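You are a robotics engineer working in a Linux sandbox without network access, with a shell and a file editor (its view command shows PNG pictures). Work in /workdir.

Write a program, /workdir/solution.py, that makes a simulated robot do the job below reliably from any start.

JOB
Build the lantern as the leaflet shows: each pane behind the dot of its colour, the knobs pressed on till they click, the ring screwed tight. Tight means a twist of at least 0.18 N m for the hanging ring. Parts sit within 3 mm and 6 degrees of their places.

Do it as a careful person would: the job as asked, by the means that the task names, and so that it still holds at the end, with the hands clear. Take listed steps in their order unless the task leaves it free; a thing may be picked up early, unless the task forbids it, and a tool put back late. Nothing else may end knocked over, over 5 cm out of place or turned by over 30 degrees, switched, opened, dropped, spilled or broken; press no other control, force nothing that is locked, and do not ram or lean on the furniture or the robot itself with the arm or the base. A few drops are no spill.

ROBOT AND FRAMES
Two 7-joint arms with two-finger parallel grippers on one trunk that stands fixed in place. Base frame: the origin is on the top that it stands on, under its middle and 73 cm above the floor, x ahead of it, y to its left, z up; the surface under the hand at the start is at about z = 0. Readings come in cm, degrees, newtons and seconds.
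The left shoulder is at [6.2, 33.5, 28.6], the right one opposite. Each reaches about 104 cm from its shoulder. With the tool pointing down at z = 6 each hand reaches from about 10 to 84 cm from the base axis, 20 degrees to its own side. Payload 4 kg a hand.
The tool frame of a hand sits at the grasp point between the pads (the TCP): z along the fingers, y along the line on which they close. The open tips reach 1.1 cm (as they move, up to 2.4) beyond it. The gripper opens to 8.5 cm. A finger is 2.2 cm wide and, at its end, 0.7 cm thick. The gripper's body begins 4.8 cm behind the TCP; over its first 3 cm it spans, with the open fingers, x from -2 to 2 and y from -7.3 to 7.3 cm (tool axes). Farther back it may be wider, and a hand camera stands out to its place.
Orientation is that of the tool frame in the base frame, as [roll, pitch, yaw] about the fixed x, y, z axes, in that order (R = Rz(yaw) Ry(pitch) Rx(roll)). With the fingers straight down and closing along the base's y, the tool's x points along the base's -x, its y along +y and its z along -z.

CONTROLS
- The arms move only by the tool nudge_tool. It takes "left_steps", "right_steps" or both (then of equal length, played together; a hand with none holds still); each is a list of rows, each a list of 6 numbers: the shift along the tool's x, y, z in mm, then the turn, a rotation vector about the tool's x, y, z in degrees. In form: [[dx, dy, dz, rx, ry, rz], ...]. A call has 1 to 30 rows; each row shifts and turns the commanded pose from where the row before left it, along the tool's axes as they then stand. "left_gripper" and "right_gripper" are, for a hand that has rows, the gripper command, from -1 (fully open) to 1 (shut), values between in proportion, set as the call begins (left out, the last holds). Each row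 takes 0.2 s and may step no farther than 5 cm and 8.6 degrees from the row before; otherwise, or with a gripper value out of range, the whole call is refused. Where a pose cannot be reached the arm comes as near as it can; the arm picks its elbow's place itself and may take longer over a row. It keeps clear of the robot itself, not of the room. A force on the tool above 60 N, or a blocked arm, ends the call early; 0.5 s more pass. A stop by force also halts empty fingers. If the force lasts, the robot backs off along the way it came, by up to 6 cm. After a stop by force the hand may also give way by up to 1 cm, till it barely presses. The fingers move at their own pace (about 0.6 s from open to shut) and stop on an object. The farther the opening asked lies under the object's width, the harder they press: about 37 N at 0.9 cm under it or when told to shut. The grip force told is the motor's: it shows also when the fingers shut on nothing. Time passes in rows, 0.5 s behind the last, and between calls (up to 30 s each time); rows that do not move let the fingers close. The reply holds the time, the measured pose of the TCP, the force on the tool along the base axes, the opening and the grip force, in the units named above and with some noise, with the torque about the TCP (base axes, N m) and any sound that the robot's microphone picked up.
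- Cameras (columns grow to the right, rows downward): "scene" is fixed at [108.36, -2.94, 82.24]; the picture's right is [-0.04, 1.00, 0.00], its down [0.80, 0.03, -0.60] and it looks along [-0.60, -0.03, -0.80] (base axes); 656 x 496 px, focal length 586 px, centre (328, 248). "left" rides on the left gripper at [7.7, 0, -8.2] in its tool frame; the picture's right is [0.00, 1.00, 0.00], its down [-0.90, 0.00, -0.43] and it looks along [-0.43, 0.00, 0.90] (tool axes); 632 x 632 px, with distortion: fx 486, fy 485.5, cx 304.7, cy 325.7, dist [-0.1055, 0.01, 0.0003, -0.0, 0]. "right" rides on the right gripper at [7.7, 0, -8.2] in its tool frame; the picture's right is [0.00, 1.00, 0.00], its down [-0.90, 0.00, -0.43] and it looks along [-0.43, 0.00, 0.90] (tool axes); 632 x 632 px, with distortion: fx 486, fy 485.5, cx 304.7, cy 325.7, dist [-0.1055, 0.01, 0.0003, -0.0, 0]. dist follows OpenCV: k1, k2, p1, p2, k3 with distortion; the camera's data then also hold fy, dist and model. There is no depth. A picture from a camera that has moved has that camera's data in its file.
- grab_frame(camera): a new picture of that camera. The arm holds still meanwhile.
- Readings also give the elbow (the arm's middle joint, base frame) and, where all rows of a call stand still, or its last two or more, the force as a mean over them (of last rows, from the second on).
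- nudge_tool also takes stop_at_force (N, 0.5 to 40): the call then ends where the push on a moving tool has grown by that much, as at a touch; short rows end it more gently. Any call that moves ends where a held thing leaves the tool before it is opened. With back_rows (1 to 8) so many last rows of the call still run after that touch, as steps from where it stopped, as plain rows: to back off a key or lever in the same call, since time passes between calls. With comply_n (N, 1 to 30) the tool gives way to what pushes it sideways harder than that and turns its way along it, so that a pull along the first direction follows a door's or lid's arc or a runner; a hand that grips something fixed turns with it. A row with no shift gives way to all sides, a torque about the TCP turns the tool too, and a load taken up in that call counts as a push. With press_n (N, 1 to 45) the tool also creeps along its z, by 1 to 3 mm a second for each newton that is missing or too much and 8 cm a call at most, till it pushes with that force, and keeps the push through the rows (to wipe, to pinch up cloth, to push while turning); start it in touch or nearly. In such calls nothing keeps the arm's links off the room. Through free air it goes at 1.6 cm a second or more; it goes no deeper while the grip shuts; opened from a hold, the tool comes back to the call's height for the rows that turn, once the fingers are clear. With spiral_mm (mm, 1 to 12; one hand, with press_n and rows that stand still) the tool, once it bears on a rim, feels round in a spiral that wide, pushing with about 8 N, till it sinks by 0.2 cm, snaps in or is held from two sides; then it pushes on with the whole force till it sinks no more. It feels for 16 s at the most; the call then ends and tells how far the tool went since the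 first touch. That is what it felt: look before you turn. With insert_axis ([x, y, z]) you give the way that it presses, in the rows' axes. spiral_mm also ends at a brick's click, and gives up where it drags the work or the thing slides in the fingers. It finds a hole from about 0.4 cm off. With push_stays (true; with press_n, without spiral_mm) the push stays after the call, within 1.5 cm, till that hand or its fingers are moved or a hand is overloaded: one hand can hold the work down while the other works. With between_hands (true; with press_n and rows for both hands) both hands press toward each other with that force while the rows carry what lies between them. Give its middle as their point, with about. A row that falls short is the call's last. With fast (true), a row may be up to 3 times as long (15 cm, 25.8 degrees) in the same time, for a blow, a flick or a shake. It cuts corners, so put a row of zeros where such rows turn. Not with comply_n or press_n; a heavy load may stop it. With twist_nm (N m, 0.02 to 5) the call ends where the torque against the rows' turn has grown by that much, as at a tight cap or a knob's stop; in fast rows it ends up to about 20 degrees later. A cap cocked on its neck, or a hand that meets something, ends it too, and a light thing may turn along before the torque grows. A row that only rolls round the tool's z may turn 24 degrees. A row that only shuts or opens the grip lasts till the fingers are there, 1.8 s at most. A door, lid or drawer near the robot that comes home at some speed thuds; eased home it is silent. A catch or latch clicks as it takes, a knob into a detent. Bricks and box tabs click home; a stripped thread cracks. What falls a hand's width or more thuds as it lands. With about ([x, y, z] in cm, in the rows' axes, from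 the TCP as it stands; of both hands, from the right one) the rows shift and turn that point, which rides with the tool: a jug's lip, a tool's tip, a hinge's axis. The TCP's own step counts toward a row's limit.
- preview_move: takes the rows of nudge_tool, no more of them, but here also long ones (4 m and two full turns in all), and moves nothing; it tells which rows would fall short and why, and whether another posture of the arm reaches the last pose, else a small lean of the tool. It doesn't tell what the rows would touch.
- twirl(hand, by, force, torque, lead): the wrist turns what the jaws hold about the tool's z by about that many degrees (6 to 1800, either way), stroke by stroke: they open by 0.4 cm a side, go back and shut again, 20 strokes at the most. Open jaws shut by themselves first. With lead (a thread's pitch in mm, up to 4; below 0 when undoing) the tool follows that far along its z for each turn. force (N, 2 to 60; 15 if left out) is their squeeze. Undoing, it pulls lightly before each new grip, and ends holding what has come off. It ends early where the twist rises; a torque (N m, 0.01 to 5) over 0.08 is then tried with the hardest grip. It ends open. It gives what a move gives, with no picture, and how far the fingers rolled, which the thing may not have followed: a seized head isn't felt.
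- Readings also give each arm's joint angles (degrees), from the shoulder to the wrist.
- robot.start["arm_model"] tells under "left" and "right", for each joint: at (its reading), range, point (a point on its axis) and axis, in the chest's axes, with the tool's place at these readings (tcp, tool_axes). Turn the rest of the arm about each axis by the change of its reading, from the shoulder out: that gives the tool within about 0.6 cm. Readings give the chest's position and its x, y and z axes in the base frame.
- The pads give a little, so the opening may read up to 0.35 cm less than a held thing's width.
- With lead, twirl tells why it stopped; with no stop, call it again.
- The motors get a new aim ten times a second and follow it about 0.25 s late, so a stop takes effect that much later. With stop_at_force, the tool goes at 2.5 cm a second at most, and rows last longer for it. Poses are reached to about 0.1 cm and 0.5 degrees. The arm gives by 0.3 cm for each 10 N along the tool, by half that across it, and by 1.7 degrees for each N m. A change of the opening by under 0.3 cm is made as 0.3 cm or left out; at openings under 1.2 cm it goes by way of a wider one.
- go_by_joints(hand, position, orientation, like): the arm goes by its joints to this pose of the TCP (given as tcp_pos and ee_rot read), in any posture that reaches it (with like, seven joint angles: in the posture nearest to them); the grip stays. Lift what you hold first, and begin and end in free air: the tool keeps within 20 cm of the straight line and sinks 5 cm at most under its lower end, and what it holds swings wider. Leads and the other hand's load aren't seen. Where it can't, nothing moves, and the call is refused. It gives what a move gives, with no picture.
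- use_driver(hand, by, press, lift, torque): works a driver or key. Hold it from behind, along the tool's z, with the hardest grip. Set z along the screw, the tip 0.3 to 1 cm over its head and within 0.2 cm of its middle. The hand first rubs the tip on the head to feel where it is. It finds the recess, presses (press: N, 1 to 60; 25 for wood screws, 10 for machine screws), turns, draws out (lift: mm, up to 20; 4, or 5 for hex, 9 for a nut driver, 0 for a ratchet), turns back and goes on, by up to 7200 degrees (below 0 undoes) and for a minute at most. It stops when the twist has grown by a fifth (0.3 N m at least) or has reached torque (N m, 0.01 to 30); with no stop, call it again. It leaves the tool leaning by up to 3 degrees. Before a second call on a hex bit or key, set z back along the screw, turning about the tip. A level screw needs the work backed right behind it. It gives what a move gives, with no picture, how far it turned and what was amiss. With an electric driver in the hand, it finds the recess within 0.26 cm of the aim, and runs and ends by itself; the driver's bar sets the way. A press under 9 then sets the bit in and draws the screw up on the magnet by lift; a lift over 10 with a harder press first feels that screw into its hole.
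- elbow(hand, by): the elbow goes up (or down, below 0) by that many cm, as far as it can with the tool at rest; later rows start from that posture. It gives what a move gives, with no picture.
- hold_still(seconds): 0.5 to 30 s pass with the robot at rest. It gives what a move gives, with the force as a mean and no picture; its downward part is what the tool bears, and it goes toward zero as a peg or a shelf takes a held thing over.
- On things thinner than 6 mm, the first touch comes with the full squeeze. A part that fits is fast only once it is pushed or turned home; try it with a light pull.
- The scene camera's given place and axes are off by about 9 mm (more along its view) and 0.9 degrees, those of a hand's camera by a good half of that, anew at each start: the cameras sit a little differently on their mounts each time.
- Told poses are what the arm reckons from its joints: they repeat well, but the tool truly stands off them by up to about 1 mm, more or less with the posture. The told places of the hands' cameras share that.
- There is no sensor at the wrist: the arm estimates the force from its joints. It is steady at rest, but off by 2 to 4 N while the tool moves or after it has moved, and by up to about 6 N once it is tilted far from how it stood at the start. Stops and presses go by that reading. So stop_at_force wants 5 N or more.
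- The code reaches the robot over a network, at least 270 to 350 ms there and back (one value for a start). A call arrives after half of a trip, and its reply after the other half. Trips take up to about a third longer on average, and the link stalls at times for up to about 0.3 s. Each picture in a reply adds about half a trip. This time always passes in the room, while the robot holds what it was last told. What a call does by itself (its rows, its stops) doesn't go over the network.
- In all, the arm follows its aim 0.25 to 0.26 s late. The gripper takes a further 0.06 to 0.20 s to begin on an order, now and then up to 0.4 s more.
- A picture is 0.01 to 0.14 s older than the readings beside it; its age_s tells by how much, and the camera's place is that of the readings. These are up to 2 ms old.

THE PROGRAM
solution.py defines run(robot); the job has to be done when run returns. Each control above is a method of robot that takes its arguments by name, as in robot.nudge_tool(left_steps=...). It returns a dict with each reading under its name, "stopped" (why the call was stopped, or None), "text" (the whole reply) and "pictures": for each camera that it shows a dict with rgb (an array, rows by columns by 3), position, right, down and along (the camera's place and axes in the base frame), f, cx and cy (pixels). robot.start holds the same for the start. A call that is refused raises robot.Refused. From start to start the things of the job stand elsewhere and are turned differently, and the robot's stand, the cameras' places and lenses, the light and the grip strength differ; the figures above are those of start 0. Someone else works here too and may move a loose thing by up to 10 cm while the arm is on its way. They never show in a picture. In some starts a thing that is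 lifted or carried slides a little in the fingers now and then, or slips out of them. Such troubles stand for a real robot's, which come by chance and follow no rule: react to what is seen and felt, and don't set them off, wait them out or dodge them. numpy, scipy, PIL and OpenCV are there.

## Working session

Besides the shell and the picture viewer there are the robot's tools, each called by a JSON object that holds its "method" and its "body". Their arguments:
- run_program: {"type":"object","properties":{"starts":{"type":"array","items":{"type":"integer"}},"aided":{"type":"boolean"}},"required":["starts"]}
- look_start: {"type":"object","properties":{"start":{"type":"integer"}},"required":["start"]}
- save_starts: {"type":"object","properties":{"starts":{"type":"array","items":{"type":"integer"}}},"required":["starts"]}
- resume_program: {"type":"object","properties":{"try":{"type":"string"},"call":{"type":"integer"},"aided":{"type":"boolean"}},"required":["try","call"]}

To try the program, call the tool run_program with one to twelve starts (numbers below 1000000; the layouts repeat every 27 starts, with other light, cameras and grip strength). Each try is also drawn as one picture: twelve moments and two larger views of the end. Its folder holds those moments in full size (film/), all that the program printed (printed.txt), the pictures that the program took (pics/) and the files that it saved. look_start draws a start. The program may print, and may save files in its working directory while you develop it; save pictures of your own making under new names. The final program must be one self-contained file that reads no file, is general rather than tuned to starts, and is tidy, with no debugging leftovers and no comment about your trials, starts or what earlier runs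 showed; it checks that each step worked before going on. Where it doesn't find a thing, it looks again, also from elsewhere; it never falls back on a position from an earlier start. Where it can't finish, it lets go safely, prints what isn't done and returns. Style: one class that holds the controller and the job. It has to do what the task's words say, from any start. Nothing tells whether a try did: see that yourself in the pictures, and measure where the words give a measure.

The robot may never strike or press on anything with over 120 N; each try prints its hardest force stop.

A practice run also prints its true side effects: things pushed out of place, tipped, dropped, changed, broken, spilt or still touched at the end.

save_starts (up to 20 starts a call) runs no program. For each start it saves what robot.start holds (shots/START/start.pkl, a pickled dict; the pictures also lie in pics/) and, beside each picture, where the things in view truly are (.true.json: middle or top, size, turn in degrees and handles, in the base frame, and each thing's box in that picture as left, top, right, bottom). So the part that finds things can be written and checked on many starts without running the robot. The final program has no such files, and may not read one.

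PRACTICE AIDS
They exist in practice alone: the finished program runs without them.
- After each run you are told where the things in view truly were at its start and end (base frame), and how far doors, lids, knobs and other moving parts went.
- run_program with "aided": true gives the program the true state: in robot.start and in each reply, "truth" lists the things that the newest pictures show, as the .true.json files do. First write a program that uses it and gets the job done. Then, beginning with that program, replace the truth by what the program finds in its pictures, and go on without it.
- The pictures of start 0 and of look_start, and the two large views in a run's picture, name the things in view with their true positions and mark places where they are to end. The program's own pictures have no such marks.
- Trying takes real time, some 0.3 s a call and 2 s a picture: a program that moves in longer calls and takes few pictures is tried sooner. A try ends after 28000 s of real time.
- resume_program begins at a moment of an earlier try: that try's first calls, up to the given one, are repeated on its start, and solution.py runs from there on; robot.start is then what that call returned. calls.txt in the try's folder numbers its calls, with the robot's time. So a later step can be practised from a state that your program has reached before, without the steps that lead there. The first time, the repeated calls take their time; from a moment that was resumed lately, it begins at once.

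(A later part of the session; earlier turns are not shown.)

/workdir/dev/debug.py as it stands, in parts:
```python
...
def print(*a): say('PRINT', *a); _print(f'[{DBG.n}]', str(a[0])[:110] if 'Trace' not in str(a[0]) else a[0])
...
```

```bash
cd /workdir && cat dev/debug.py dev/x2.py dev/mk.py; cat tmp/t6.py tmp/off.py tmp/lg.sh tmp/ed.py tmp/fits.py
```

```text
# ================================================================ DEV ONLY
import pickle, time, traceback, base64, zlib
KINDS = {k.name: k for k in [FRAME, CANDLESTICK, PAN, CANDLE, ROOF, KNOB, CROWN, HOOD, RING, *PANES.values()]}
def desc(T): return 'None' if T is None else f"({T[0,3]:.2f} {T[1,3]:.2f} {T[2,3]:.2f} tilt {tilt(T):.1f} yaw {bearing(T[:3,0]):.1f} ax {bearing(T[:3,2]):.0f})"
DBG = SimpleNamespace(n=0, depth=0, fits=[], views={}, b=None, t0=time.time(), quiet=0)
_print = print
LOGF = open('log.txt', 'w')
def say(*a): _print(f'[{DBG.n}]' + ' ' * DBG.depth, *a, flush=True, file=LOGF)
def print(*a): say('PRINT', *a); _print(f'[{DBG.n}]', str(a[0])[:110] if 'Trace' not in str(a[0]) else a[0])
def pack_screens(ss): return [(s.name if hasattr(s, 'name') else None, p) for s, p in ss]
_fit = fit
def fit(views, kind, pose, slack, screens, hinge=None, reach=0.7):
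    r = _fit(views, kind, pose, slack, screens, hinge, reach); axes = np.eye(3) if hinge is None else hinge[:3, :3]
    DBG.fits.append(dict(n=DBG.n, views=[(v.n, v.camera) for v in views], kind=kind.name, pose=pose, slack=slack, screens=pack_screens(screens), hinge=hinge, reach=reach, out=r[0], q=r[1]))
    if not DBG.quiet:
        o, a = difference(pose, r[0])
        say(f'fit#{len(DBG.fits)-1} {kind.name} v{[v.n for v in views]} q {r[1]:.2f} d {(o @ axes).round(2)} {(a @ axes).round(1)} -> {desc(r[0])}')
    return r
class Spy:
    def __init__(s, robot): s.r = robot; s.start = robot.start; s.Refused = robot.Refused
    def __getattr__(s, k):
        def f(**a):
            r = getattr(s.r, k)(**a); DBG.n += 1
            b = DBG.b
            if k != 'grab_frame' and b.hand and (r['stopped'] or DBG.verbose):
                h = b.hand
                say(k, {x: y for x, y in a.items() if not x.endswith('steps') and x not in ('like', 'position', 'orientation')}, 't', r['time_s'], r[h + '_tcp_pos'], r[h + '_ee_rot'], 'F', r[h + '_ft_force'], 'T', r[h + '_wrist_torque'], 'w', r[h + '_grip_width'], (r['stopped'] or '').replace('the force on the tool changed by as much as was asked', 'FORCE').split('; the commanded pose now lies')[0][:250])
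            if k != 'grab_frame':
                extra = [l for l in r['text'].split('\n') if l and not l.startswith(('time_s', 'left_', 'right_', 'chest', 'stopped', 'truth', 'left joints', 'right joints', 'hardest press', 'stops so far'))]
                if extra: say('TEXT', ' | '.join(extra)[:400])
            return r
        return f
def _wrap(name, quiet=False):
    g = getattr(LanternBuilder, name)
    def f(self, *a, **k):
        tag = ' '.join(x.kind.name for x in a if hasattr(x, 'kind'))
        if name == 'install': checkpoint(self, tag)
        t = time.process_time(); DBG.depth += 1; DBG.quiet += quiet
        try: r = g(self, *a, **k)
        finally: DBG.depth -= 1; DBG.quiet -= quiet
        x = ''
        if name in ('spot', 'sits'): x = f'{r} {desc(a[0].pose)} q {max([f["q"] for f in DBG.fits[-1 if name == "sits" else -10:] if f["kind"] == a[0].kind.name], default=0):.2f}'
        if name == 'plan': x = r and f'cost {r.cost:.2f} {r.hand} h {r.way.height} hold {r.hold[:3, 3].round(2)} axis {r.hold[:3, 2].round(2)}'
        if name == 'calibrate': x = f'{self.hand} {np.round(np.concatenate(difference(np.eye(4), self.mounts[self.hand])), 2)} {desc(self.frame.pose)}'
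        if name == 'sight_frame': x = f'{desc(r[0])} {r[1]:.2f}'
        if name == 'slide_on': x = f'short {(self.tool[:3, 3] - a[1][:3, 3]).round(2)}'
        if name == 'take': x = f'width {self.width} hold {self.load.hold[:3, 3].round(2)}'
        if name in ('track', 'check_hold'): x = r
        say(f'= {name} {tag} {x} [{time.process_time() - t:.1f}s cpu, sim {self.reading["time_s"]}, real {time.time() - DBG.t0:.0f}]')
        return r
    setattr(LanternBuilder, name, f)
for _n in ('spot', 'calibrate', 'find_frame'): _wrap(_n, True)
for _n in ('plan', 'take', 'slide_on', 'sits', 'install', 'set_down', 'search', 'let_go', 'find_lantern', 'survey', 'aim'): _wrap(_n)
_look = LanternBuilder.look
def look(self, camera=None):
    v = _look(self, camera); v.n = DBG.n
    DBG.views[v.n] = {**{k: x for k, x in vars(v).items() if k not in ('rgb', 'maps', 'screens')}, 'tool': self.tool, 'width': self.width}
    return v
LanternBuilder.look = look
def state_of(b):
    def thing(p): return {**vars(p), 'kind': p.kind.name, 'seat': next((i for i, s in enumerate(SEATS) if s is p.seat), None)}
    d = {k: v for k, v in vars(b).items() if k not in ('robot', 'reading', 'frame', 'parts', 'load')}
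    return dict(d=d, frame=thing(b.frame), parts=[thing(p) for p in b.parts], n=DBG.n)
def restore(b, st):
    def thing(d): return SimpleNamespace(**{**d, 'kind': KINDS[d['kind']], 'seat': None if d['seat'] is None else SEATS[d['seat']]})
    vars(b).update(st['d']); b.frame = thing(st['frame']); b.parts = [thing(p) for p in st['parts']]; b.load = None
def checkpoint(b, tag):
    say('CHECKPOINT', tag)
    open(f'state_{DBG.n}.z', 'wb').write(zlib.compress(pickle.dumps(state_of(b))))
def run(robot):
    DBG.verbose = VERBOSE
    if STATE:
        st = pickle.loads(zlib.decompress(base64.b64decode(STATE)))
        b = LanternBuilder.__new__(LanternBuilder); b.robot, b.reading = Spy(robot), robot.start; restore(b, st); DBG.n = st['n']
        b.survey = lambda: None
    else:
        b = LanternBuilder(Spy(robot))
    DBG.b = b
    try:
        EXPERIMENT(b) if EXPERIMENT else b.run()
    except Exception:
        print(traceback.format_exc())
    finally:
        pickle.dump(dict(fits=DBG.fits, views=DBG.views, table=b.table), open('log.pkl', 'wb'))
EXPERIMENT = None
np.set_printoptions(suppress=True)
def _screw(self):
    sign = 1
    def report(tag):
        say('SCREW', tag, 'j7', self.joints[6], 'z', self.tool[2, 3].round(2), 'F', self.reading[self.hand + '_ft_force'], 'T', self.reading[self.hand + '_wrist_torque'], 'w', self.width)
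    j = self.joints[6]
    self.move(raised(self.aimed, 0.1))
    self.move(self.aimed @ turn(Z, -20 if j > 0 else 20))
    sign = np.sign((self.joints[6] - j) * (-1 if j > 0 else 1))
    say('SCREW sign', sign)
    back = sign * self.joints[6] + 135
    while back > 1:
        self.move(self.aimed @ turn(Z, -min(back, 90))); back -= min(back, 90)
    self.press(6); report('start')
    limits = [0.3, 0.45, 0.6, 0.9, 1.3, 2.0] if MODE % 2 else [0.3, 0.45]
    total = 0
    for k in range(40):
        room = 135 - sign * self.joints[6]
        if room < 10:
            self.jaws(4.0); report('open')
            self.move(self.aimed @ turn(Z, -90)); self.move(self.aimed @ turn(Z, -90)); self.look()
            self.jaws(0); report('shut')
            continue
        n = int(min(room, 90) / 6)
        j = self.joints[6]
        stopped = self.press(6 if MODE < 2 else 15, [[0, 0, 0, 0, 0, 6.0]] * n + [[0.0] * 6] * 2, twist_nm=limits[0])
        total += sign * (self.joints[6] - j)
        report(f'total {total:.0f} limit {limits[0]} stopped {stopped}')
        if stopped:
            self.call('hold_still', seconds=1); report('rest'); self.look()
            limits.pop(0)
            if not limits: return
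LanternBuilder.screw_tight = _screw
def EXPERIMENT(b):
    global MODE
    MODE = {45.51: 0, 36.49: 1, 45.91: 2, 45.96: 3, 43.64: 1, 36.63: 0, 36.55: 2, 45.13: 3}.get(b.reading['left_tcp_pos'][0], 0)
    say('MODE', MODE)
    b.survey()
    for step in range(6, 11):
        skip = []
        while waiting := [p for p in b.parts if not p.seat and b.seats_for(p, step) and id(p) not in skip]:
            part = min(waiting, key=b.turn_of)
            for attempt in range(4):
                try:
                    b.install(part, b.seats_for(part, step))
                except RuntimeError as trouble:
                    print(f'{part.kind.name}: {trouble}')
                    try: b.let_go()
                    except RuntimeError as trouble: print('let_go', trouble); b.load = None
                if part.seat: break
            else:
                skip.append(id(part))
    for view in b.look_round(b.frame.pose[:3, 3] + 17 * Z, 28, 40, (0, 70)): pass
    b.park()
"""mk.py [final] [-v] [-s statefile] [-e experiment.py]"""
import sys,glob,base64
a=sys.argv[1:]
src=''.join(open(f).read() for f in sorted(glob.glob('/workdir/src/*.py')))
if 'final' not in a:
    src+=open('/workdir/dev/debug.py').read()
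    src+=f"VERBOSE = {'-v' in a}\n"
    st=base64.b64encode(open(a[a.index('-s')+1],'rb').read()).decode() if '-s' in a else ''
    src+=f"STATE = {st!r}\n"
    if '-e' in a: src+=open(a[a.index('-e')+1]).read()
compile(src,'solution.py','exec')
open('/workdir/solution.py','w').write(src)
exec(open('/workdir/tmp/off.py').read())
def builder(run,n=None):
    L=Log(run); n=n or min(int(f.split('_')[-1][:-2]) for f in glob.glob(L.dir+'/**/state_*',recursive=True)); st=L.state(n); b=LanternBuilder.__new__(LanternBuilder)
    def thing(d): return SimpleNamespace(**{**d, 'kind': KINDS[d['kind']], 'seat': None if d['seat'] is None else SEATS[d['seat']]})
    vars(b).update(st['d']); b.frame = thing(st['frame']); b.parts = [thing(p) for p in st['parts']]; b.load = None
    return b
def trial(b,part,goals):
    for i in range(4):
        t=time.time()
        try: r=b.choose(part,goals)
        except RuntimeError as e: print('  '*i+part.kind.name,desc(part.pose),'FAIL','%.1fs'%(time.time()-t)); return goals[0]
        c,g,pose=b.placing(b.arms[r.hand],part,r.hold,r.way,r.goals); tool=part.pose@inverse(r.hold); t2=pose@inverse(r.hold)
        print('  '*i+part.kind.name,desc(part.pose),f'cost {r.cost:.2f} (place {c:.2f}) {r.hand} h {r.way.height} w {r.way.width} lean {180-tilt(tool):.0f}->{180-tilt(t2):.0f} to {"seat" if g.host else "stand" if stands(pose) else "lie"}','%.1fs'%(time.time()-t),flush=True)
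        if g.host: return g
        part.pose=pose
    return goals[0]
def dry(b,steps=range(2,11)):
    for step in steps:
        while waiting := [part for part in b.parts if not part.seat and b.seats_for(part, step)]:
            part=min(waiting,key=b.turn_of); g=trial(b,part,b.seats_for(part,step))
            part.seat=g; part.pose=b.place_of(g)
if __name__=='__main__':
    dry(builder('013_start9',353)); dry(builder('013_start0',169),[5])
import sys,time,json,glob,os,pickle
src=''.join(open(f).read() for f in sorted(glob.glob('/workdir/src/*.py')))
exec(compile(src,'core','exec'))
np.set_printoptions(suppress=True,linewidth=200)
KINDS = {k.name: k for k in [FRAME, CANDLESTICK, PAN, CANDLE, ROOF, KNOB, CROWN, HOOD, RING, *PANES.values()]}
def mkview(path,cal=np.zeros(6),width=8.5):
    c=json.load(open(path.replace('.png','.json'))); rgb=cv2.imread(path)[:,:,::-1].copy()
    b=os.path.basename(path); hand='left' if 'left' in b else 'right' if 'right' in b else 'scene'
    told=pose_of(c['position'],np.array(c['down']),np.array(c['along']))
    tc=table_colour(rgb)
    if tc is None: tc=np.array([140,160,144],np.float32)
    return SimpleNamespace(name=hand,rgb=rgb,gain=TABLE_TINT/tc,told=told,camera=told@shift(cal[:3])@turn(cal[3:6]),focus=np.array([c['f'],c.get('fy',c['f'])]),centre=np.array([c['cx'],c['cy']]),distortion=c.get('dist',[0]*5),maps={},screens=[] if hand=='scene' else [(gripper(width).front,told@inverse(CAMERA_MOUNT))])
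class Log:
    def __init__(s,run):
        s.dir=glob.glob(f'/workdir/runs/{run}*')[0]; s.d=pickle.load(open(glob.glob(s.dir+'/**/log.pkl',recursive=True)[0],'rb')); s.fits=s.d['fits']; s.table=s.d['table']
        s.pics={int(os.path.basename(f).split('_')[0]):f for f in glob.glob(s.dir+'/pics/*.png') if not os.path.basename(f).startswith('000')}
        s.order=dict(zip(sorted(s.d['views']),sorted(s.pics)))
    def view(s,n,camera=None):
        d=dict(s.d['views'][n]); v=SimpleNamespace(**d,rgb=cv2.imread(s.pics[s.order[n]])[:,:,::-1].copy(),maps={})
        v.screens=[] if v.name=='scene' else [(gripper(v.width).front,v.tool)]
        if camera is not None: v.camera=camera
        return v
    def fit(s,i):
        f=SimpleNamespace(**s.fits[i]); f.views=[s.view(n,c) for n,c in f.views]; f.kind=KINDS[f.kind]; f.screens=[(KINDS[k],p) for k,p in f.screens if k]; return f
    def state(s,n):
        import zlib; return pickle.loads(zlib.decompress(open(glob.glob(s.dir+f'/**/state_{n}.z',recursive=True)[0],'rb').read()))
def draw(view,items,screens=[],sc=1,crop=None,mat=None,tag=None):
    im=view.rgb[:,:,::-1].copy() if mat is None else cv2.cvtColor((likeness(view,mat)*255).astype(np.uint8),cv2.COLOR_GRAY2BGR)
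    x0=y0=0
    if crop:
        c=to_pixels(view,project(view,carry(items[0][1],items[0][0].points)))
        if crop=='auto': crop=int(np.clip((c.max(0)-c.min(0)).max()*1.3+20,60,632)); sc=sc/crop
        c=(c.min(0)+c.max(0))/2
        x0,y0=np.clip(c-crop/2,0,632-crop).astype(int); im=im[y0:y0+crop,x0:x0+crop]
    im=cv2.resize(im,None,fx=sc,fy=sc,interpolation=cv2.INTER_CUBIC)
    for kind,pose in items:
        m=match_edges(view,kind,pose,.12,[x for x in screens if x[1] is not pose]); px=to_pixels(view,project(view,carry(pose,m.points)))
        for p,w in zip(px,m.borne):
            cv2.circle(im,tuple((((p-[x0,y0]+.5)*sc-.5)*8).astype(int)),8 if sc>1.2 else 4,(255,255,0) if w>.5 else (255,0,255),-1,cv2.LINE_AA,3)
    if tag: cv2.putText(im,str(tag),(3,14),0,.5,(0,0,255),1)
    return im
def grid(ims,cols,f='/workdir/tmp/s.png'):
    ims=list(ims); H=max(i.shape[0] for i in ims); W=max(i.shape[1] for i in ims)
    ims=[np.pad(i,((0,H-i.shape[0]+2),(0,W-i.shape[1]+2),(0,0))) for i in ims]
    while len(ims)%cols: ims.append(ims[0]*0)
    cv2.imwrite(f,np.vstack([np.hstack(ims[i:i+cols]) for i in range(0,len(ims),cols)]))
def desc(T): return 'None' if T is None else f"{T[:3,3].round(2)} tilt {tilt(T):.1f} yaw {bearing(T[:3,0]):.1f} ax {bearing(T[:3,2]):.0f}"
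def chart_im(t):
    im=np.zeros(GRID.shape[:2]+(3,),np.uint8); im[t.top]=(90,90,90); im[t.bare]=(120,200,120); im[t.heights>.5]=(40,80,140); im[t.heights>11]=(0,140,255); im[t.heights>20]=(255,255,255); return im
if os.path.exists('/workdir/tmp/s.png'): os.remove('/workdir/tmp/s.png')
#!/bin/bash
# lg.sh run from to [grep]
awk -F'[][]' -v a=$2 -v b=$3 '$2>=a && $2<=b' /workdir/runs/$1*/log.txt | grep -v "so far" | grep -E "${4:-.}" | sed -E "s/'insert_axis': \[[^]]*\]//; s/nudge_tool/n/; s/go_by_joints \{[^}]*\}/GO/; s/'stop_at_force'/sf/; s/(_gripper': -?[01]\.[0-9]{2})[0-9]*/\1/; s/\[[0-9.]+s cpu.*//; s/ +/ /g; s/, / /g" | cut -c1-${W:-170}
def edit(path, *pairs):
    p='/workdir/'+path; s=open(p).read()
    for a,b in zip(pairs[::2],pairs[1::2]):
        assert s.count(a)==1, (s.count(a), a)
        s=s.replace(a,b)
    open(p,'w').write(s)
def method(name, new, path='src/d_job.py', indent='    '):
    "replace a def (method or function) by new text"
    import re
    p='/workdir/'+path; s=open(p).read()
    m=re.search(r'^'+indent+r'def '+name+r'\(.*?(?=^'+(indent+r'(?:def |@|# ---)|^\S' if indent else r'(?!\s|$)')+r'|\Z)', s, re.S|re.M)
    assert m, name
    old=m.group(0); tail=old[len(old.rstrip('\n')):]
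    s=s[:m.start()]+(new.strip('\n')+tail if new.strip() else '')+s[m.end():]
    open(p,'w').write(s)
"fits.py run size cols i[:mat] ..."
exec(open('/workdir/tmp/off.py').read())
L=Log(sys.argv[1]); ims=[]
for a in sys.argv[4:]:
    i,_,mat=a.partition(':'); f=L.fit(int(i))
    for v in f.views[-2:]: ims.append(draw(v,[(f.kind,f.out)],f.screens,int(sys.argv[2]),'auto',mat or None,f'#{i} v{v.n} {f.kind.name} {f.q:.2f}'))
grid(ims,int(sys.argv[3]))
```

```bash
cd /workdir && for s in 0 1 3 4 6 7 9 12; do echo "== $s"; grep -E "= sits|= slide_on" runs/014_start$s/log.txt | sed -E 's/\[[0-9.]+s cpu.*//; s/ +/ /g' | cut -c1-120 | awk '/slide_on/{a=$0; sub(/.*short/,"",a); next}{print $0, a}' | head -9; done; ls runs/014_start0
```

```text
== 0
[86] = sits roof roof True (42.92 -3.77 13.85 tilt 0.1 yaw 134.5 ax 178) q 0.68   [ 0. -0.04 0.05] 
[306] = sits knob knob True (35.00 -3.56 14.27 tilt 0.3 yaw 134.3 ax -6) q 0.55   [ 0.01 0.01 -0.2 ] 
[569] = sits crown crown True (42.93 -3.92 17.70 tilt 0.1 yaw 134.2 ax -133) q 0.85   [ 0.05 -0.01 0.23] 
[594] = sits smoke hood smoke hood True (42.87 -3.87 20.09 tilt 0.1 yaw 134.2 ax -154) q 0.83   [ 0.02 -0.03 0.23] 
[710] = sits ring ring True (43.08 -3.76 21.23 tilt 0.1 yaw 149.1 ax -88) q 0.14   [-0.05 0.03 0.48] 
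== 1
[84] = sits roof roof True (48.37 1.03 13.87 tilt 0.1 yaw 1.8 ax -48) q 0.69   [ 0.01 -0.06 0.07] 
[196] = sits knob knob True (42.94 -5.10 14.21 tilt 0.3 yaw 1.6 ax 158) q 0.86   [ 0.03 -0.03 0.15] 
[227] = sits knob knob True (54.77 -4.73 14.26 tilt 0.1 yaw 3.3 ax -159) q 0.80   [-0.01 -0.01 0.06] 
[258] = sits knob knob True (42.59 6.14 14.19 tilt 0.4 yaw 2.8 ax -158) q 0.79   [ 0.03 -0.03 0.13] 
[372] = sits smoke hood smoke hood True (48.39 0.56 20.08 tilt 0.3 yaw 2.8 ax -135) q 0.89   [ 0.01 -0.04 0.3 ] 
[492] = sits ring ring True (48.50 0.88 21.30 tilt 0.1 yaw 15.7 ax -90) q 0.67   [ 0.01 -0. 0.6 ] 
== 3
[78] = sits roof roof True (45.14 -10.47 13.71 tilt 0.0 yaw 166.1 ax 109) q 0.72   [ 0.08 -0.03 0.02] 
[472] = sits knob knob True (40.60 -3.13 14.20 tilt 0.4 yaw 166.4 ax 149) q 0.89   [ 0.17 0.11 -0.06] 
[501] = sits knob knob True (49.35 -16.98 14.20 tilt 0.4 yaw 167.5 ax -11) q 0.76   [ 0. -0.01 0.17] 
[529] = sits crown crown True (44.81 -10.29 17.61 tilt 0.2 yaw 167.1 ax -153) q 0.82   [-0.03 -0.02 0.31] 
[554] = sits smoke hood smoke hood True (44.92 -10.35 19.98 tilt 0.1 yaw 167.1 ax -133) q 0.89   [0.03 0.01 0.24] 
[666] = sits ring ring True (45.02 -10.53 23.19 tilt 0.0 yaw -148.1 ax 35) q 0.43   [ 0.05 -0.01 0.42] 
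== 4
[100] = sits roof roof True (52.47 -10.02 13.73 tilt 0.0 yaw 28.3 ax 141) q 0.74   [ 0.01 -0.09 0.06] 
[130] = sits knob knob True (54.73 -2.22 14.01 tilt 0.0 yaw 26.9 ax -169) q 0.91   [ 0.06 -0.02 0.07] 
[159] = sits knob knob True (44.74 -7.49 14.23 tilt 0.1 yaw 27.7 ax 72) q 0.88   [ 0.07 -0.04 0.15] 
[188] = sits knob knob True (60.43 -12.21 14.09 tilt 0.2 yaw 28.1 ax 84) q 0.74   [-0.03 -0.03 0.1 ] 
[217] = sits knob knob True (49.66 -18.11 14.22 tilt 0.2 yaw 25.4 ax 1) q 0.82   [ 0.04 -0.01 0.03] 
[267] = sits crown crown True (52.51 -10.31 17.73 tilt 0.3 yaw 25.4 ax 48) q 0.81   [0.06 0.01 0.23] 
[292] = sits smoke hood smoke hood True (52.23 -10.32 20.09 tilt 0.1 yaw 25.4 ax 173) q 0.86   [-0. 0.03 0.29] 
[407] = sits ring ring True (52.67 -10.58 23.08 tilt 0.1 yaw -4.5 ax 63) q 0.23   [-0.01 -0.07 0.36] 
== 6
[84] = sits roof roof True (46.41 -7.13 13.82 tilt 0.1 yaw 122.0 ax 165) q 0.52   [0.01 0.05 0.11] 
[248] = sits knob knob True (48.66 1.16 14.10 tilt 0.0 yaw 120.8 ax -21) q 0.90   [0. 0.02 0.02] 
[281] = sits knob knob True (38.53 -4.60 14.12 tilt 0.0 yaw 119.8 ax -58) q 0.89   [-0.09 -0.09 0.67] 
[411] = sits crown crown True (46.36 -6.88 17.68 tilt 0.1 yaw 121.1 ax 134) q 0.80   [ 0.01 -0.05 0.1 ] 
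[436] = sits smoke hood smoke hood True (46.58 -6.64 20.07 tilt 0.2 yaw 121.0 ax 89) q 0.76   [ 0.04 -0.03 0.15] 
== 7
[86] = sits roof roof True (51.24 -0.97 13.70 tilt 0.1 yaw 144.6 ax 89) q 0.75   [0. 0.01 0.07] 
[127] = sits knob knob True (52.65 -8.94 14.32 tilt 0.3 yaw 145.9 ax 175) q 0.75   [ 0.01 -0.02 0.08] 
[160] = sits knob knob True (50.14 7.38 14.06 tilt 0.1 yaw 143.8 ax -3) q 0.81   [-0. 0.03 0.07] 
[257] = sits crown crown True (51.10 -0.60 17.66 tilt 0.2 yaw 142.8 ax 104) q 0.78   [-0.03 -0.04 0.29] 
[282] = sits smoke hood smoke hood True (51.52 -0.46 20.02 tilt 0.2 yaw 143.0 ax 13) q 0.80   [-0. -0.08 0.25] 
[388] = sits ring ring True (51.20 -0.64 21.22 tilt 0.1 yaw 157.9 ax -72) q 0.68   [ 0.03 -0.05 0.44] 
== 9
[86] = sits roof roof True (44.38 -2.51 13.82 tilt 0.1 yaw 147.9 ax 167) q 0.67   [-0.01 -0.05 0.05] 
[251] = sits knob knob True (52.42 -0.52 14.21 tilt 0.1 yaw 149.1 ax 112) q 0.87   [-0.04 0.04 0.14] 
[284] = sits knob knob True (42.75 5.54 14.27 tilt 0.2 yaw 148.1 ax -5) q 0.87   [ 0.03 -0. 0.11] 
[315] = sits knob knob True (46.44 -10.46 14.20 tilt 0.0 yaw 147.8 ax -89) q 0.69   [-0.02 -0.04 0.15] 
[341] = sits crown crown True (44.67 -2.22 17.68 tilt 0.2 yaw 147.6 ax 45) q 0.75   [0.03 0.02 0.22] 
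[366] = sits smoke hood smoke hood True (44.65 -2.27 20.07 tilt 0.1 yaw 147.5 ax 60) q 0.86   [0.03 0.02 0.2 ] 
[468] = sits ring ring True (44.82 -2.61 21.20 tilt 0.1 yaw 147.6 ax 128) q 0.12   [ 0.02 -0.02 0.66] 
== 12
[82] = sits roof roof True (47.99 -5.58 13.76 tilt 0.0 yaw 3.4 ax 19) q 0.64   [ 0.03 -0.01 -0. ] 
[112] = sits knob knob True (54.00 -10.74 14.18 tilt 0.4 yaw 3.6 ax 44) q 0.00   [ 0.04 -0.06 0.23] 
[142] = sits knob knob True (41.87 -0.13 14.14 tilt 0.4 yaw 3.5 ax 82) q 0.84   [0.05 0.04 0.21] 
[171] = sits knob knob True (42.54 -11.51 14.03 tilt 0.1 yaw 4.3 ax 130) q 0.89   [ 0.02 0.04 -0.05] 
[200] = sits knob knob True (53.27 0.62 14.16 tilt 0.0 yaw 3.1 ax 56) q 0.91   [-0.01 -0.05 0.13] 
[226] = sits crown crown True (47.71 -5.38 17.69 tilt 0.1 yaw 3.3 ax 166) q 0.79   [ 0.04 -0. 0.24] 
[251] = sits smoke hood smoke hood True (47.79 -5.53 20.07 tilt 0.1 yaw 3.5 ax -138) q 0.84   [-0.02 0.03 0.17] 
calls.txt
film
film.png
log.pkl
log.txt
pics
printed.txt
solution.py
state_103.z
state_108.z
state_160.z
state_212.z
state_229.z
state_237.z
state_275.z
state_306.z
state_314.z
state_369.z
state_424.z
state_479.z
state_494.z
state_510.z
state_526.z
state_542.z
state_569.z
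state_594.z
state_63.z
state_86.z
```

```bash
cd /workdir && grep -l SCREW runs/014_start*/log.txt; grep SCREW runs/014_start1/log.txt | sed -E 's/ +/ /g; s/stopped the torque.*/STOP/' | cut -c1-150 | awk 'NR<9 || NR>44' | head -40; python3 - <<'E'
import pickle,numpy as np
s=pickle.load(open('/workdir/shots/0/start.pkl','rb'))
print(list(s.keys()))
for k,v in s['arm_model']['right'].items(): print(k,np.round(v,2).tolist())
E
```

```text
runs/014_start0/log.txt
runs/014_start1/log.txt
runs/014_start3/log.txt
runs/014_start4/log.txt
runs/014_start7/log.txt
runs/014_start9/log.txt
[396] SCREW sign 1.0
[399] SCREW start j7 -124.5 z 26.57 F [-1.4, 1.1, 5.3] T [-0.05, -0.25, 0.16] w 0.56
[400] SCREW total 82 limit 0.3 stopped None j7 -42.7 z 26.22 F [-0.4, -0.1, 5.3] T [-0.04, -0.12, 0.0] w 0.56
[401] SCREW total 121 limit 0.3 stopped stopped in row 8 (left hand): the torque grew by the amount asked; the commanded pose is now the measured one 
[402] SCREW rest j7 -3.6 z 26.2 F [-0.7, 1.7, -0.5] T [-0.18, -0.36, 0.26] w 0.56
[404] SCREW total 202 limit 0.45 stopped None j7 77.1 z 26.18 F [0.9, 2.5, 6.7] T [-0.13, -0.13, 0.08] w 0.56
[405] SCREW total 250 limit 0.45 stopped None j7 125.6 z 26.17 F [0.0, -0.8, 5.1] T [0.14, -0.23, 0.07] w 0.56
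[406] SCREW open j7 125.6 z 26.16 F [-0.8, -0.5, -0.5] T [0.03, -0.16, 0.1] w 4.0
[471] SCREW total 1622 limit 0.6 stopped None j7 44.7 z 25.55 F [-0.1, -0.4, 7.1] T [0.12, 0.09, 0.05] w 0.56
[472] SCREW total 1702 limit 0.6 stopped None j7 125.3 z 25.51 F [0.8, -1.0, 5.7] T [-0.07, -0.15, 0.11] w 0.56
[473] SCREW open j7 125.3 z 25.51 F [0.4, 0.3, 1.1] T [-0.12, -0.27, 0.09] w 4.0
[477] SCREW shut j7 -36.2 z 25.52 F [-0.1, -0.7, 5.0] T [0.15, -0.24, 0.07] w 0.56
[478] SCREW total 1783 limit 0.6 stopped None j7 45.0 z 25.49 F [-0.4, -0.2, 6.6] T [-0.07, 0.02, 0.23] w 0.56
[479] SCREW total 1864 limit 0.6 stopped None j7 125.5 z 25.47 F [1.0, 0.4, 6.1] T [0.0, -0.02, 0.07] w 0.56
[480] SCREW open j7 125.5 z 25.47 F [1.0, 0.0, 1.1] T [-0.06, -0.07, 0.03] w 4.0
[484] SCREW shut j7 -36.1 z 25.49 F [-1.1, 1.0, 6.5] T [-0.08, -0.37, -0.11] w 0.56
[485] SCREW total 1945 limit 0.6 stopped None j7 45.0 z 25.46 F [-0.4, -0.7, 5.3] T [0.16, -0.02, 0.07] w 0.56
[486] SCREW total 1994 limit 0.6 stopped stopped in row 10 (left hand): the torque grew by the amount asked; the commanded pose is now the measured on
[487] SCREW rest j7 93.7 z 25.47 F [0.8, 0.2, 0.2] T [-0.1, 0.13, 0.41] w 0.56
[489] SCREW total 2025 limit 0.9 stopped None j7 125.2 z 25.43 F [1.8, 1.1, 7.1] T [0.02, 0.01, 0.68] w 0.68
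['stopped', 'text', 'time_s', 'left_tcp_pos', 'left_ee_rot', 'left_ft_force', 'left_wrist_torque', 'left_grip_width', 'left_grasp_force', 'left_joint angles', 'left_elbow', 'right_tcp_pos', 'right_ee_rot', 'right_ft_force', 'right_wrist_torque', 'right_grip_width', 'right_grasp_force', 'right_joint angles', 'right_elbow', 'chest position', 'chest axes', 'pictures', 'arm_model']
at [-35.16, 18.28, -71.61, 87.77, 17.27, 86.45, 143.27]
range [[-175.0, 175.0], [-126.0, 126.0], [-175.0, 175.0], [2.0, 145.0], [-175.0, 175.0], [-117.0, 117.0], [-175.0, 175.0]]
point [[6.0, -33.0, -12.83], [5.69, -33.44, 0.0], [10.72, -37.76, 19.98], [15.76, -41.06, 40.15], [32.09, -28.15, 39.04], [40.57, -21.83, 38.39], [40.54, -21.79, 21.64]]
axis [[0.0, 0.0, 1.0], [0.58, 0.82, 0.0], [-0.26, 0.18, -0.95], [-0.55, 0.78, 0.3], [-0.8, -0.6, 0.06], [-0.6, 0.8, 0.0], [0.0, -0.0, 1.0]]Traceback (most recent call last):
  File "<stdin>", line 4, in <module>
    return _wrapfunc(a, 'round', decimals=decimals, out=out)
    return _wrapit(obj, method, *args, **kwds)
    result = getattr(arr, method)(*args, **kwds)
numpy._core._exceptions._UFuncOutputCastingError: Cannot cast ufunc 'multiply' output from dtype('float64') to dtype('bool') with casting rule 'same_kind'
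```

```bash
cd /workdir && for s in 0 1 7 9; do echo "== $s"; grep SCREW runs/014_start$s/log.txt | sed -E 's/ +/ /g; s/stopped stopped in row [0-9]+ \([a-z]+ hand\): the torque[^;]*; the commanded pose is now the measured one/STOP/; s/stopped None//; s/SCREW //' | cut -c1-120 | tail -9; done;  echo; for s in 0 1 3 4 7 9; do grep SCREW runs/014_start$s/log.txt | grep -E "start|total" | sed -E 's/.*(start|total [0-9-]+).* z ([0-9.]+) F.*T \[[^,]*, [^,]*, ([^]]*)\].*/\1:\2:\3/' | sed 's/total //' | tr '\n' ' '; echo; echo; done
```

```text
== 0
[693] total 1649 limit 0.45  j7 -44.5 z 25.52 F [-3.9, -2.0, 6.4] T [0.05, -0.47, 0.08] w 0.55
[694] total 1732 limit 0.45  j7 -126.9 z 25.5 F [-2.1, -2.2, 7.1] T [-0.18, 0.03, 0.12] w 0.55
[695] open j7 -126.9 z 25.5 F [-1.1, -1.8, -1.0] T [0.14, -0.11, 0.08] w 4.0
[699] shut j7 37.2 z 25.48 F [-1.7, -2.7, 7.1] T [0.29, -0.22, 0.05] w 0.55
[700] total 1814 limit 0.45  j7 -45.1 z 25.45 F [-3.7, -2.1, 5.8] T [0.0, -0.47, 0.09] w 0.55
[701] total 1891 limit 0.45  j7 -121.8 z 25.43 F [-1.0, -0.4, 4.7] T [0.07, -0.01, 0.15] w 0.55
[702] total 1902 limit 0.45  j7 -132.8 z 25.43 F [-1.7, 0.3, 7.3] T [0.03, -0.12, 0.17] w 0.55
[703] open j7 -132.9 z 25.43 F [-0.8, -0.9, -0.2] T [0.15, -0.23, 0.14] w 4.0
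[707] shut j7 31.2 z 25.45 F [-1.1, -0.3, 5.8] T [-0.02, -0.14, 0.04] w 0.55
== 1
[477] shut j7 -36.2 z 25.52 F [-0.1, -0.7, 5.0] T [0.15, -0.24, 0.07] w 0.56
[478] total 1783 limit 0.6  j7 45.0 z 25.49 F [-0.4, -0.2, 6.6] T [-0.07, 0.02, 0.23] w 0.56
[479] total 1864 limit 0.6  j7 125.5 z 25.47 F [1.0, 0.4, 6.1] T [0.0, -0.02, 0.07] w 0.56
[480] open j7 125.5 z 25.47 F [1.0, 0.0, 1.1] T [-0.06, -0.07, 0.03] w 4.0
[484] shut j7 -36.1 z 25.49 F [-1.1, 1.0, 6.5] T [-0.08, -0.37, -0.11] w 0.56
[485] total 1945 limit 0.6  j7 45.0 z 25.46 F [-0.4, -0.7, 5.3] T [0.16, -0.02, 0.07] w 0.56
[486] total 1994 limit 0.6 STOP j7 93.7 z 25.47 F [0.5, -0.3, 0.4] T [0.05, -0.05, 0.32] w 0.56
[487] rest j7 93.7 z 25.47 F [0.8, 0.2, 0.2] T [-0.1, 0.13, 0.41] w 0.56
[489] total 2025 limit 0.9  j7 125.2 z 25.43 F [1.8, 1.1, 7.1] T [0.02, 0.01, 0.68] w 0.68
== 7
[374] shut j7 -34.0 z 25.67 F [0.7, 2.0, 5.0] T [0.08, 0.11, 0.16] w 0.55
[375] total 1474 limit 0.3  j7 47.3 z 25.64 F [0.6, 3.8, 7.0] T [-0.15, 0.43, 0.15] w 0.55
[376] total 1550 limit 0.3  j7 123.2 z 25.64 F [1.6, 3.7, 6.8] T [0.11, 0.53, 0.09] w 0.55
[377] total 1556 limit 0.3  j7 128.7 z 25.64 F [0.9, 2.1, 5.7] T [0.21, 0.37, 0.19] w 0.55
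[378] open j7 128.7 z 25.64 F [1.1, 1.3, -0.7] T [0.15, 0.28, 0.15] w 4.02
[382] shut j7 -34.0 z 25.63 F [1.0, 0.4, 6.5] T [0.25, 0.28, 0.22] w 0.55
[383] total 1637 limit 0.3  j7 47.3 z 25.6 F [3.0, 1.2, 7.0] T [-0.12, 0.34, 0.18] w 0.55
[384] total 1713 limit 0.3  j7 123.0 z 25.57 F [1.0, 2.1, 5.2] T [-0.03, 0.4, 0.12] w 0.55
[385] total 1724 limit 0.3  j7 134.0 z 25.56 F [1.3, 0.7, 5.8] T [-0.09, 0.31, 0.17] w 0.55
== 9
[453] total 1297 limit 0.45  j7 53.0 z 23.77 F [-3.5, 4.3, 15.5] T [-0.29, 0.13, 0.16] w 1.71
[454] total 1366 limit 0.45  j7 121.7 z 23.75 F [-5.0, 6.0, 13.1] T [-0.2, 0.16, 0.09] w 1.71
[455] total 1376 limit 0.45  j7 132.1 z 23.75 F [-5.0, 7.5, 16.9] T [-0.16, 0.1, -0.02] w 1.71
[456] open j7 132.0 z 23.75 F [-0.8, 2.4, -0.2] T [-0.52, -0.17, 0.07] w 4.0
[460] shut j7 -27.2 z 23.77 F [-0.4, 3.2, 13.2] T [-0.1, -0.15, 0.09] w 1.71
[461] total 1456 limit 0.45  j7 53.1 z 23.77 F [-4.4, 3.4, 16.4] T [-0.37, 0.53, 0.03] w 1.71
[462] total 1525 limit 0.45  j7 121.6 z 23.77 F [-5.6, 5.7, 13.8] T [-0.27, 0.03, 0.06] w 1.71
[463] total 1535 limit 0.45 stopped stopped in row 4 (left hand): the force on the tool passed its limit at 62 N (the re
[464] rest j7 132.3 z 23.79 F [0.5, 4.5, 2.2] T [-0.22, -0.4, 0.02] w 1.71

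start:26.52:0.08 83:26.47:0.11 166:26.46:0.13 248:26.43:0.04 264:26.43:0.21 347:26.01:0.14 417:26.01:0.18 428:26.0:0.11 511:25.86:0.11 582:25.84:0.09 587:25.84:0.03 670:25.82:0.1 747:25.8:0.18 804:25.76:0.08 887:25.74:0.07 914:25.74:0.13 997:25.73:0.14 1074:25.71:0.07 1079:25.71:0.07 1162:25.68:0.11 1238:25.66:0.16 1321:25.62:0.11 1403:25.6:0.02 1485:25.55:0.06 1567:25.53:0.12 1649:25.52:0.08 1732:25.5:0.12 1814:25.45:0.09 1891:25.43:0.15 1902:25.43:0.17 

start:26.57:0.16 82:26.22:0.0 121:26.2:0.26 202:26.18:0.08 250:26.17:0.07 331:25.93:0.15 411:25.9:0.11 492:25.87:0.06 573:25.85:0.11 654:25.85:0.07 729:25.83:0.06 740:25.83:0.06 820:25.8:0.11 896:25.78:0.09 977:25.74:0.11 1057:25.72:-0.02 1138:25.7:-0.13 1218:25.66:0.1 1299:25.65:-0.22 1374:25.65:0.18 1385:25.64:0.05 1466:25.62:0.02 1541:25.6:0.02 1622:25.55:0.05 1702:25.51:0.11 1783:25.49:0.23 1864:25.47:0.07 1945:25.46:0.07 1994:25.47:0.32 2025:25.43:0.68 

start:26.4:-0.14 82:26.36:-0.22 164:26.34:-0.07 246:26.29:0.08 257:26.29:-0.04 339:25.93:-0.08 416:25.89:-0.03 497:24.75:-0.04 579:24.66:0.0 660:23.75:-0.1 742:23.73:-0.01 823:23.75:-0.05 904:23.75:-0.13 910:23.75:-0.02 991:23.76:-0.09 1067:23.74:0.01 1072:23.74:0.06 1153:23.75:-0.05 1229:23.74:-0.05 1234:23.73:0.1 1315:23.72:-0.09 1391:23.75:-0.12 1397:23.75:-0.07 1478:23.75:-0.08 1554:23.76:0.04 1559:23.76:0.03 1640:23.77:-0.04 1716:23.77:-0.03 1722:23.77:-0.16 1758:23.78:-0.15 1839:23.77:-0.02 

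start:26.44:0.0 36:26.4:0.28 120:26.35:0.19 205:26.3:0.14 255:26.28:0.16 339:25.1:0.28 417:25.05:0.26 423:25.05:0.25 506:23.92:0.03 590:23.87:0.23 674:23.76:0.17 757:23.75:0.38 841:23.76:0.35 924:23.77:0.36 1008:23.77:0.34 1092:23.75:0.18 1164:23.74:0.18 1248:23.77:0.24 1265:23.76:0.25 1349:23.77:0.17 1427:23.78:0.14 1432:23.79:0.29 1516:23.79:0.1 1594:23.78:0.11 1600:23.79:0.2 1684:23.79:0.21 1762:23.8:0.12 1767:23.8:0.36 1851:23.79:0.39 1929:23.77:0.26 1935:23.78:0.32 

start:26.45:0.11 81:26.39:0.22 163:26.37:0.14 244:26.36:0.18 255:26.36:0.1 336:25.97:0.0 412:25.95:0.17 418:25.95:0.15 499:25.96:0.03 575:25.92:0.23 580:25.92:0.25 662:25.9:0.12 738:25.87:0.06 743:25.87:0.05 824:25.83:0.17 900:25.8:0.17 905:25.8:0.13 987:25.8:0.18 1063:25.78:0.14 1068:25.76:0.04 1149:25.75:0.1 1225:25.72:0.27 1230:25.72:0.3 1312:25.71:0.19 1388:25.68:0.07 1393:25.67:0.13 1474:25.64:0.15 1550:25.64:0.09 1556:25.64:0.19 1637:25.6:0.18 1713:25.57:0.12 1724:25.56:0.17 

start:26.48:0.02 81:26.34:0.21 162:26.29:0.09 242:26.27:0.03 253:26.27:0.11 334:25.92:0.11 409:25.89:0.0 414:25.88:-0.04 495:24.78:0.06 569:24.66:0.03 574:24.64:0.12 655:23.78:0.03 729:23.77:0.05 740:23.77:0.0 814:23.79:-0.12 888:23.78:0.02 899:23.76:-0.1 979:23.77:0.13 1047:23.78:-0.03 1058:23.78:-0.05 1138:23.78:0.09 1206:23.78:0.26 1217:23.77:0.28 1297:23.77:0.16 1366:23.75:0.09 1376:23.75:-0.02 1456:23.77:0.03 1525:23.77:0.06 1535:23.79:0.02 
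```

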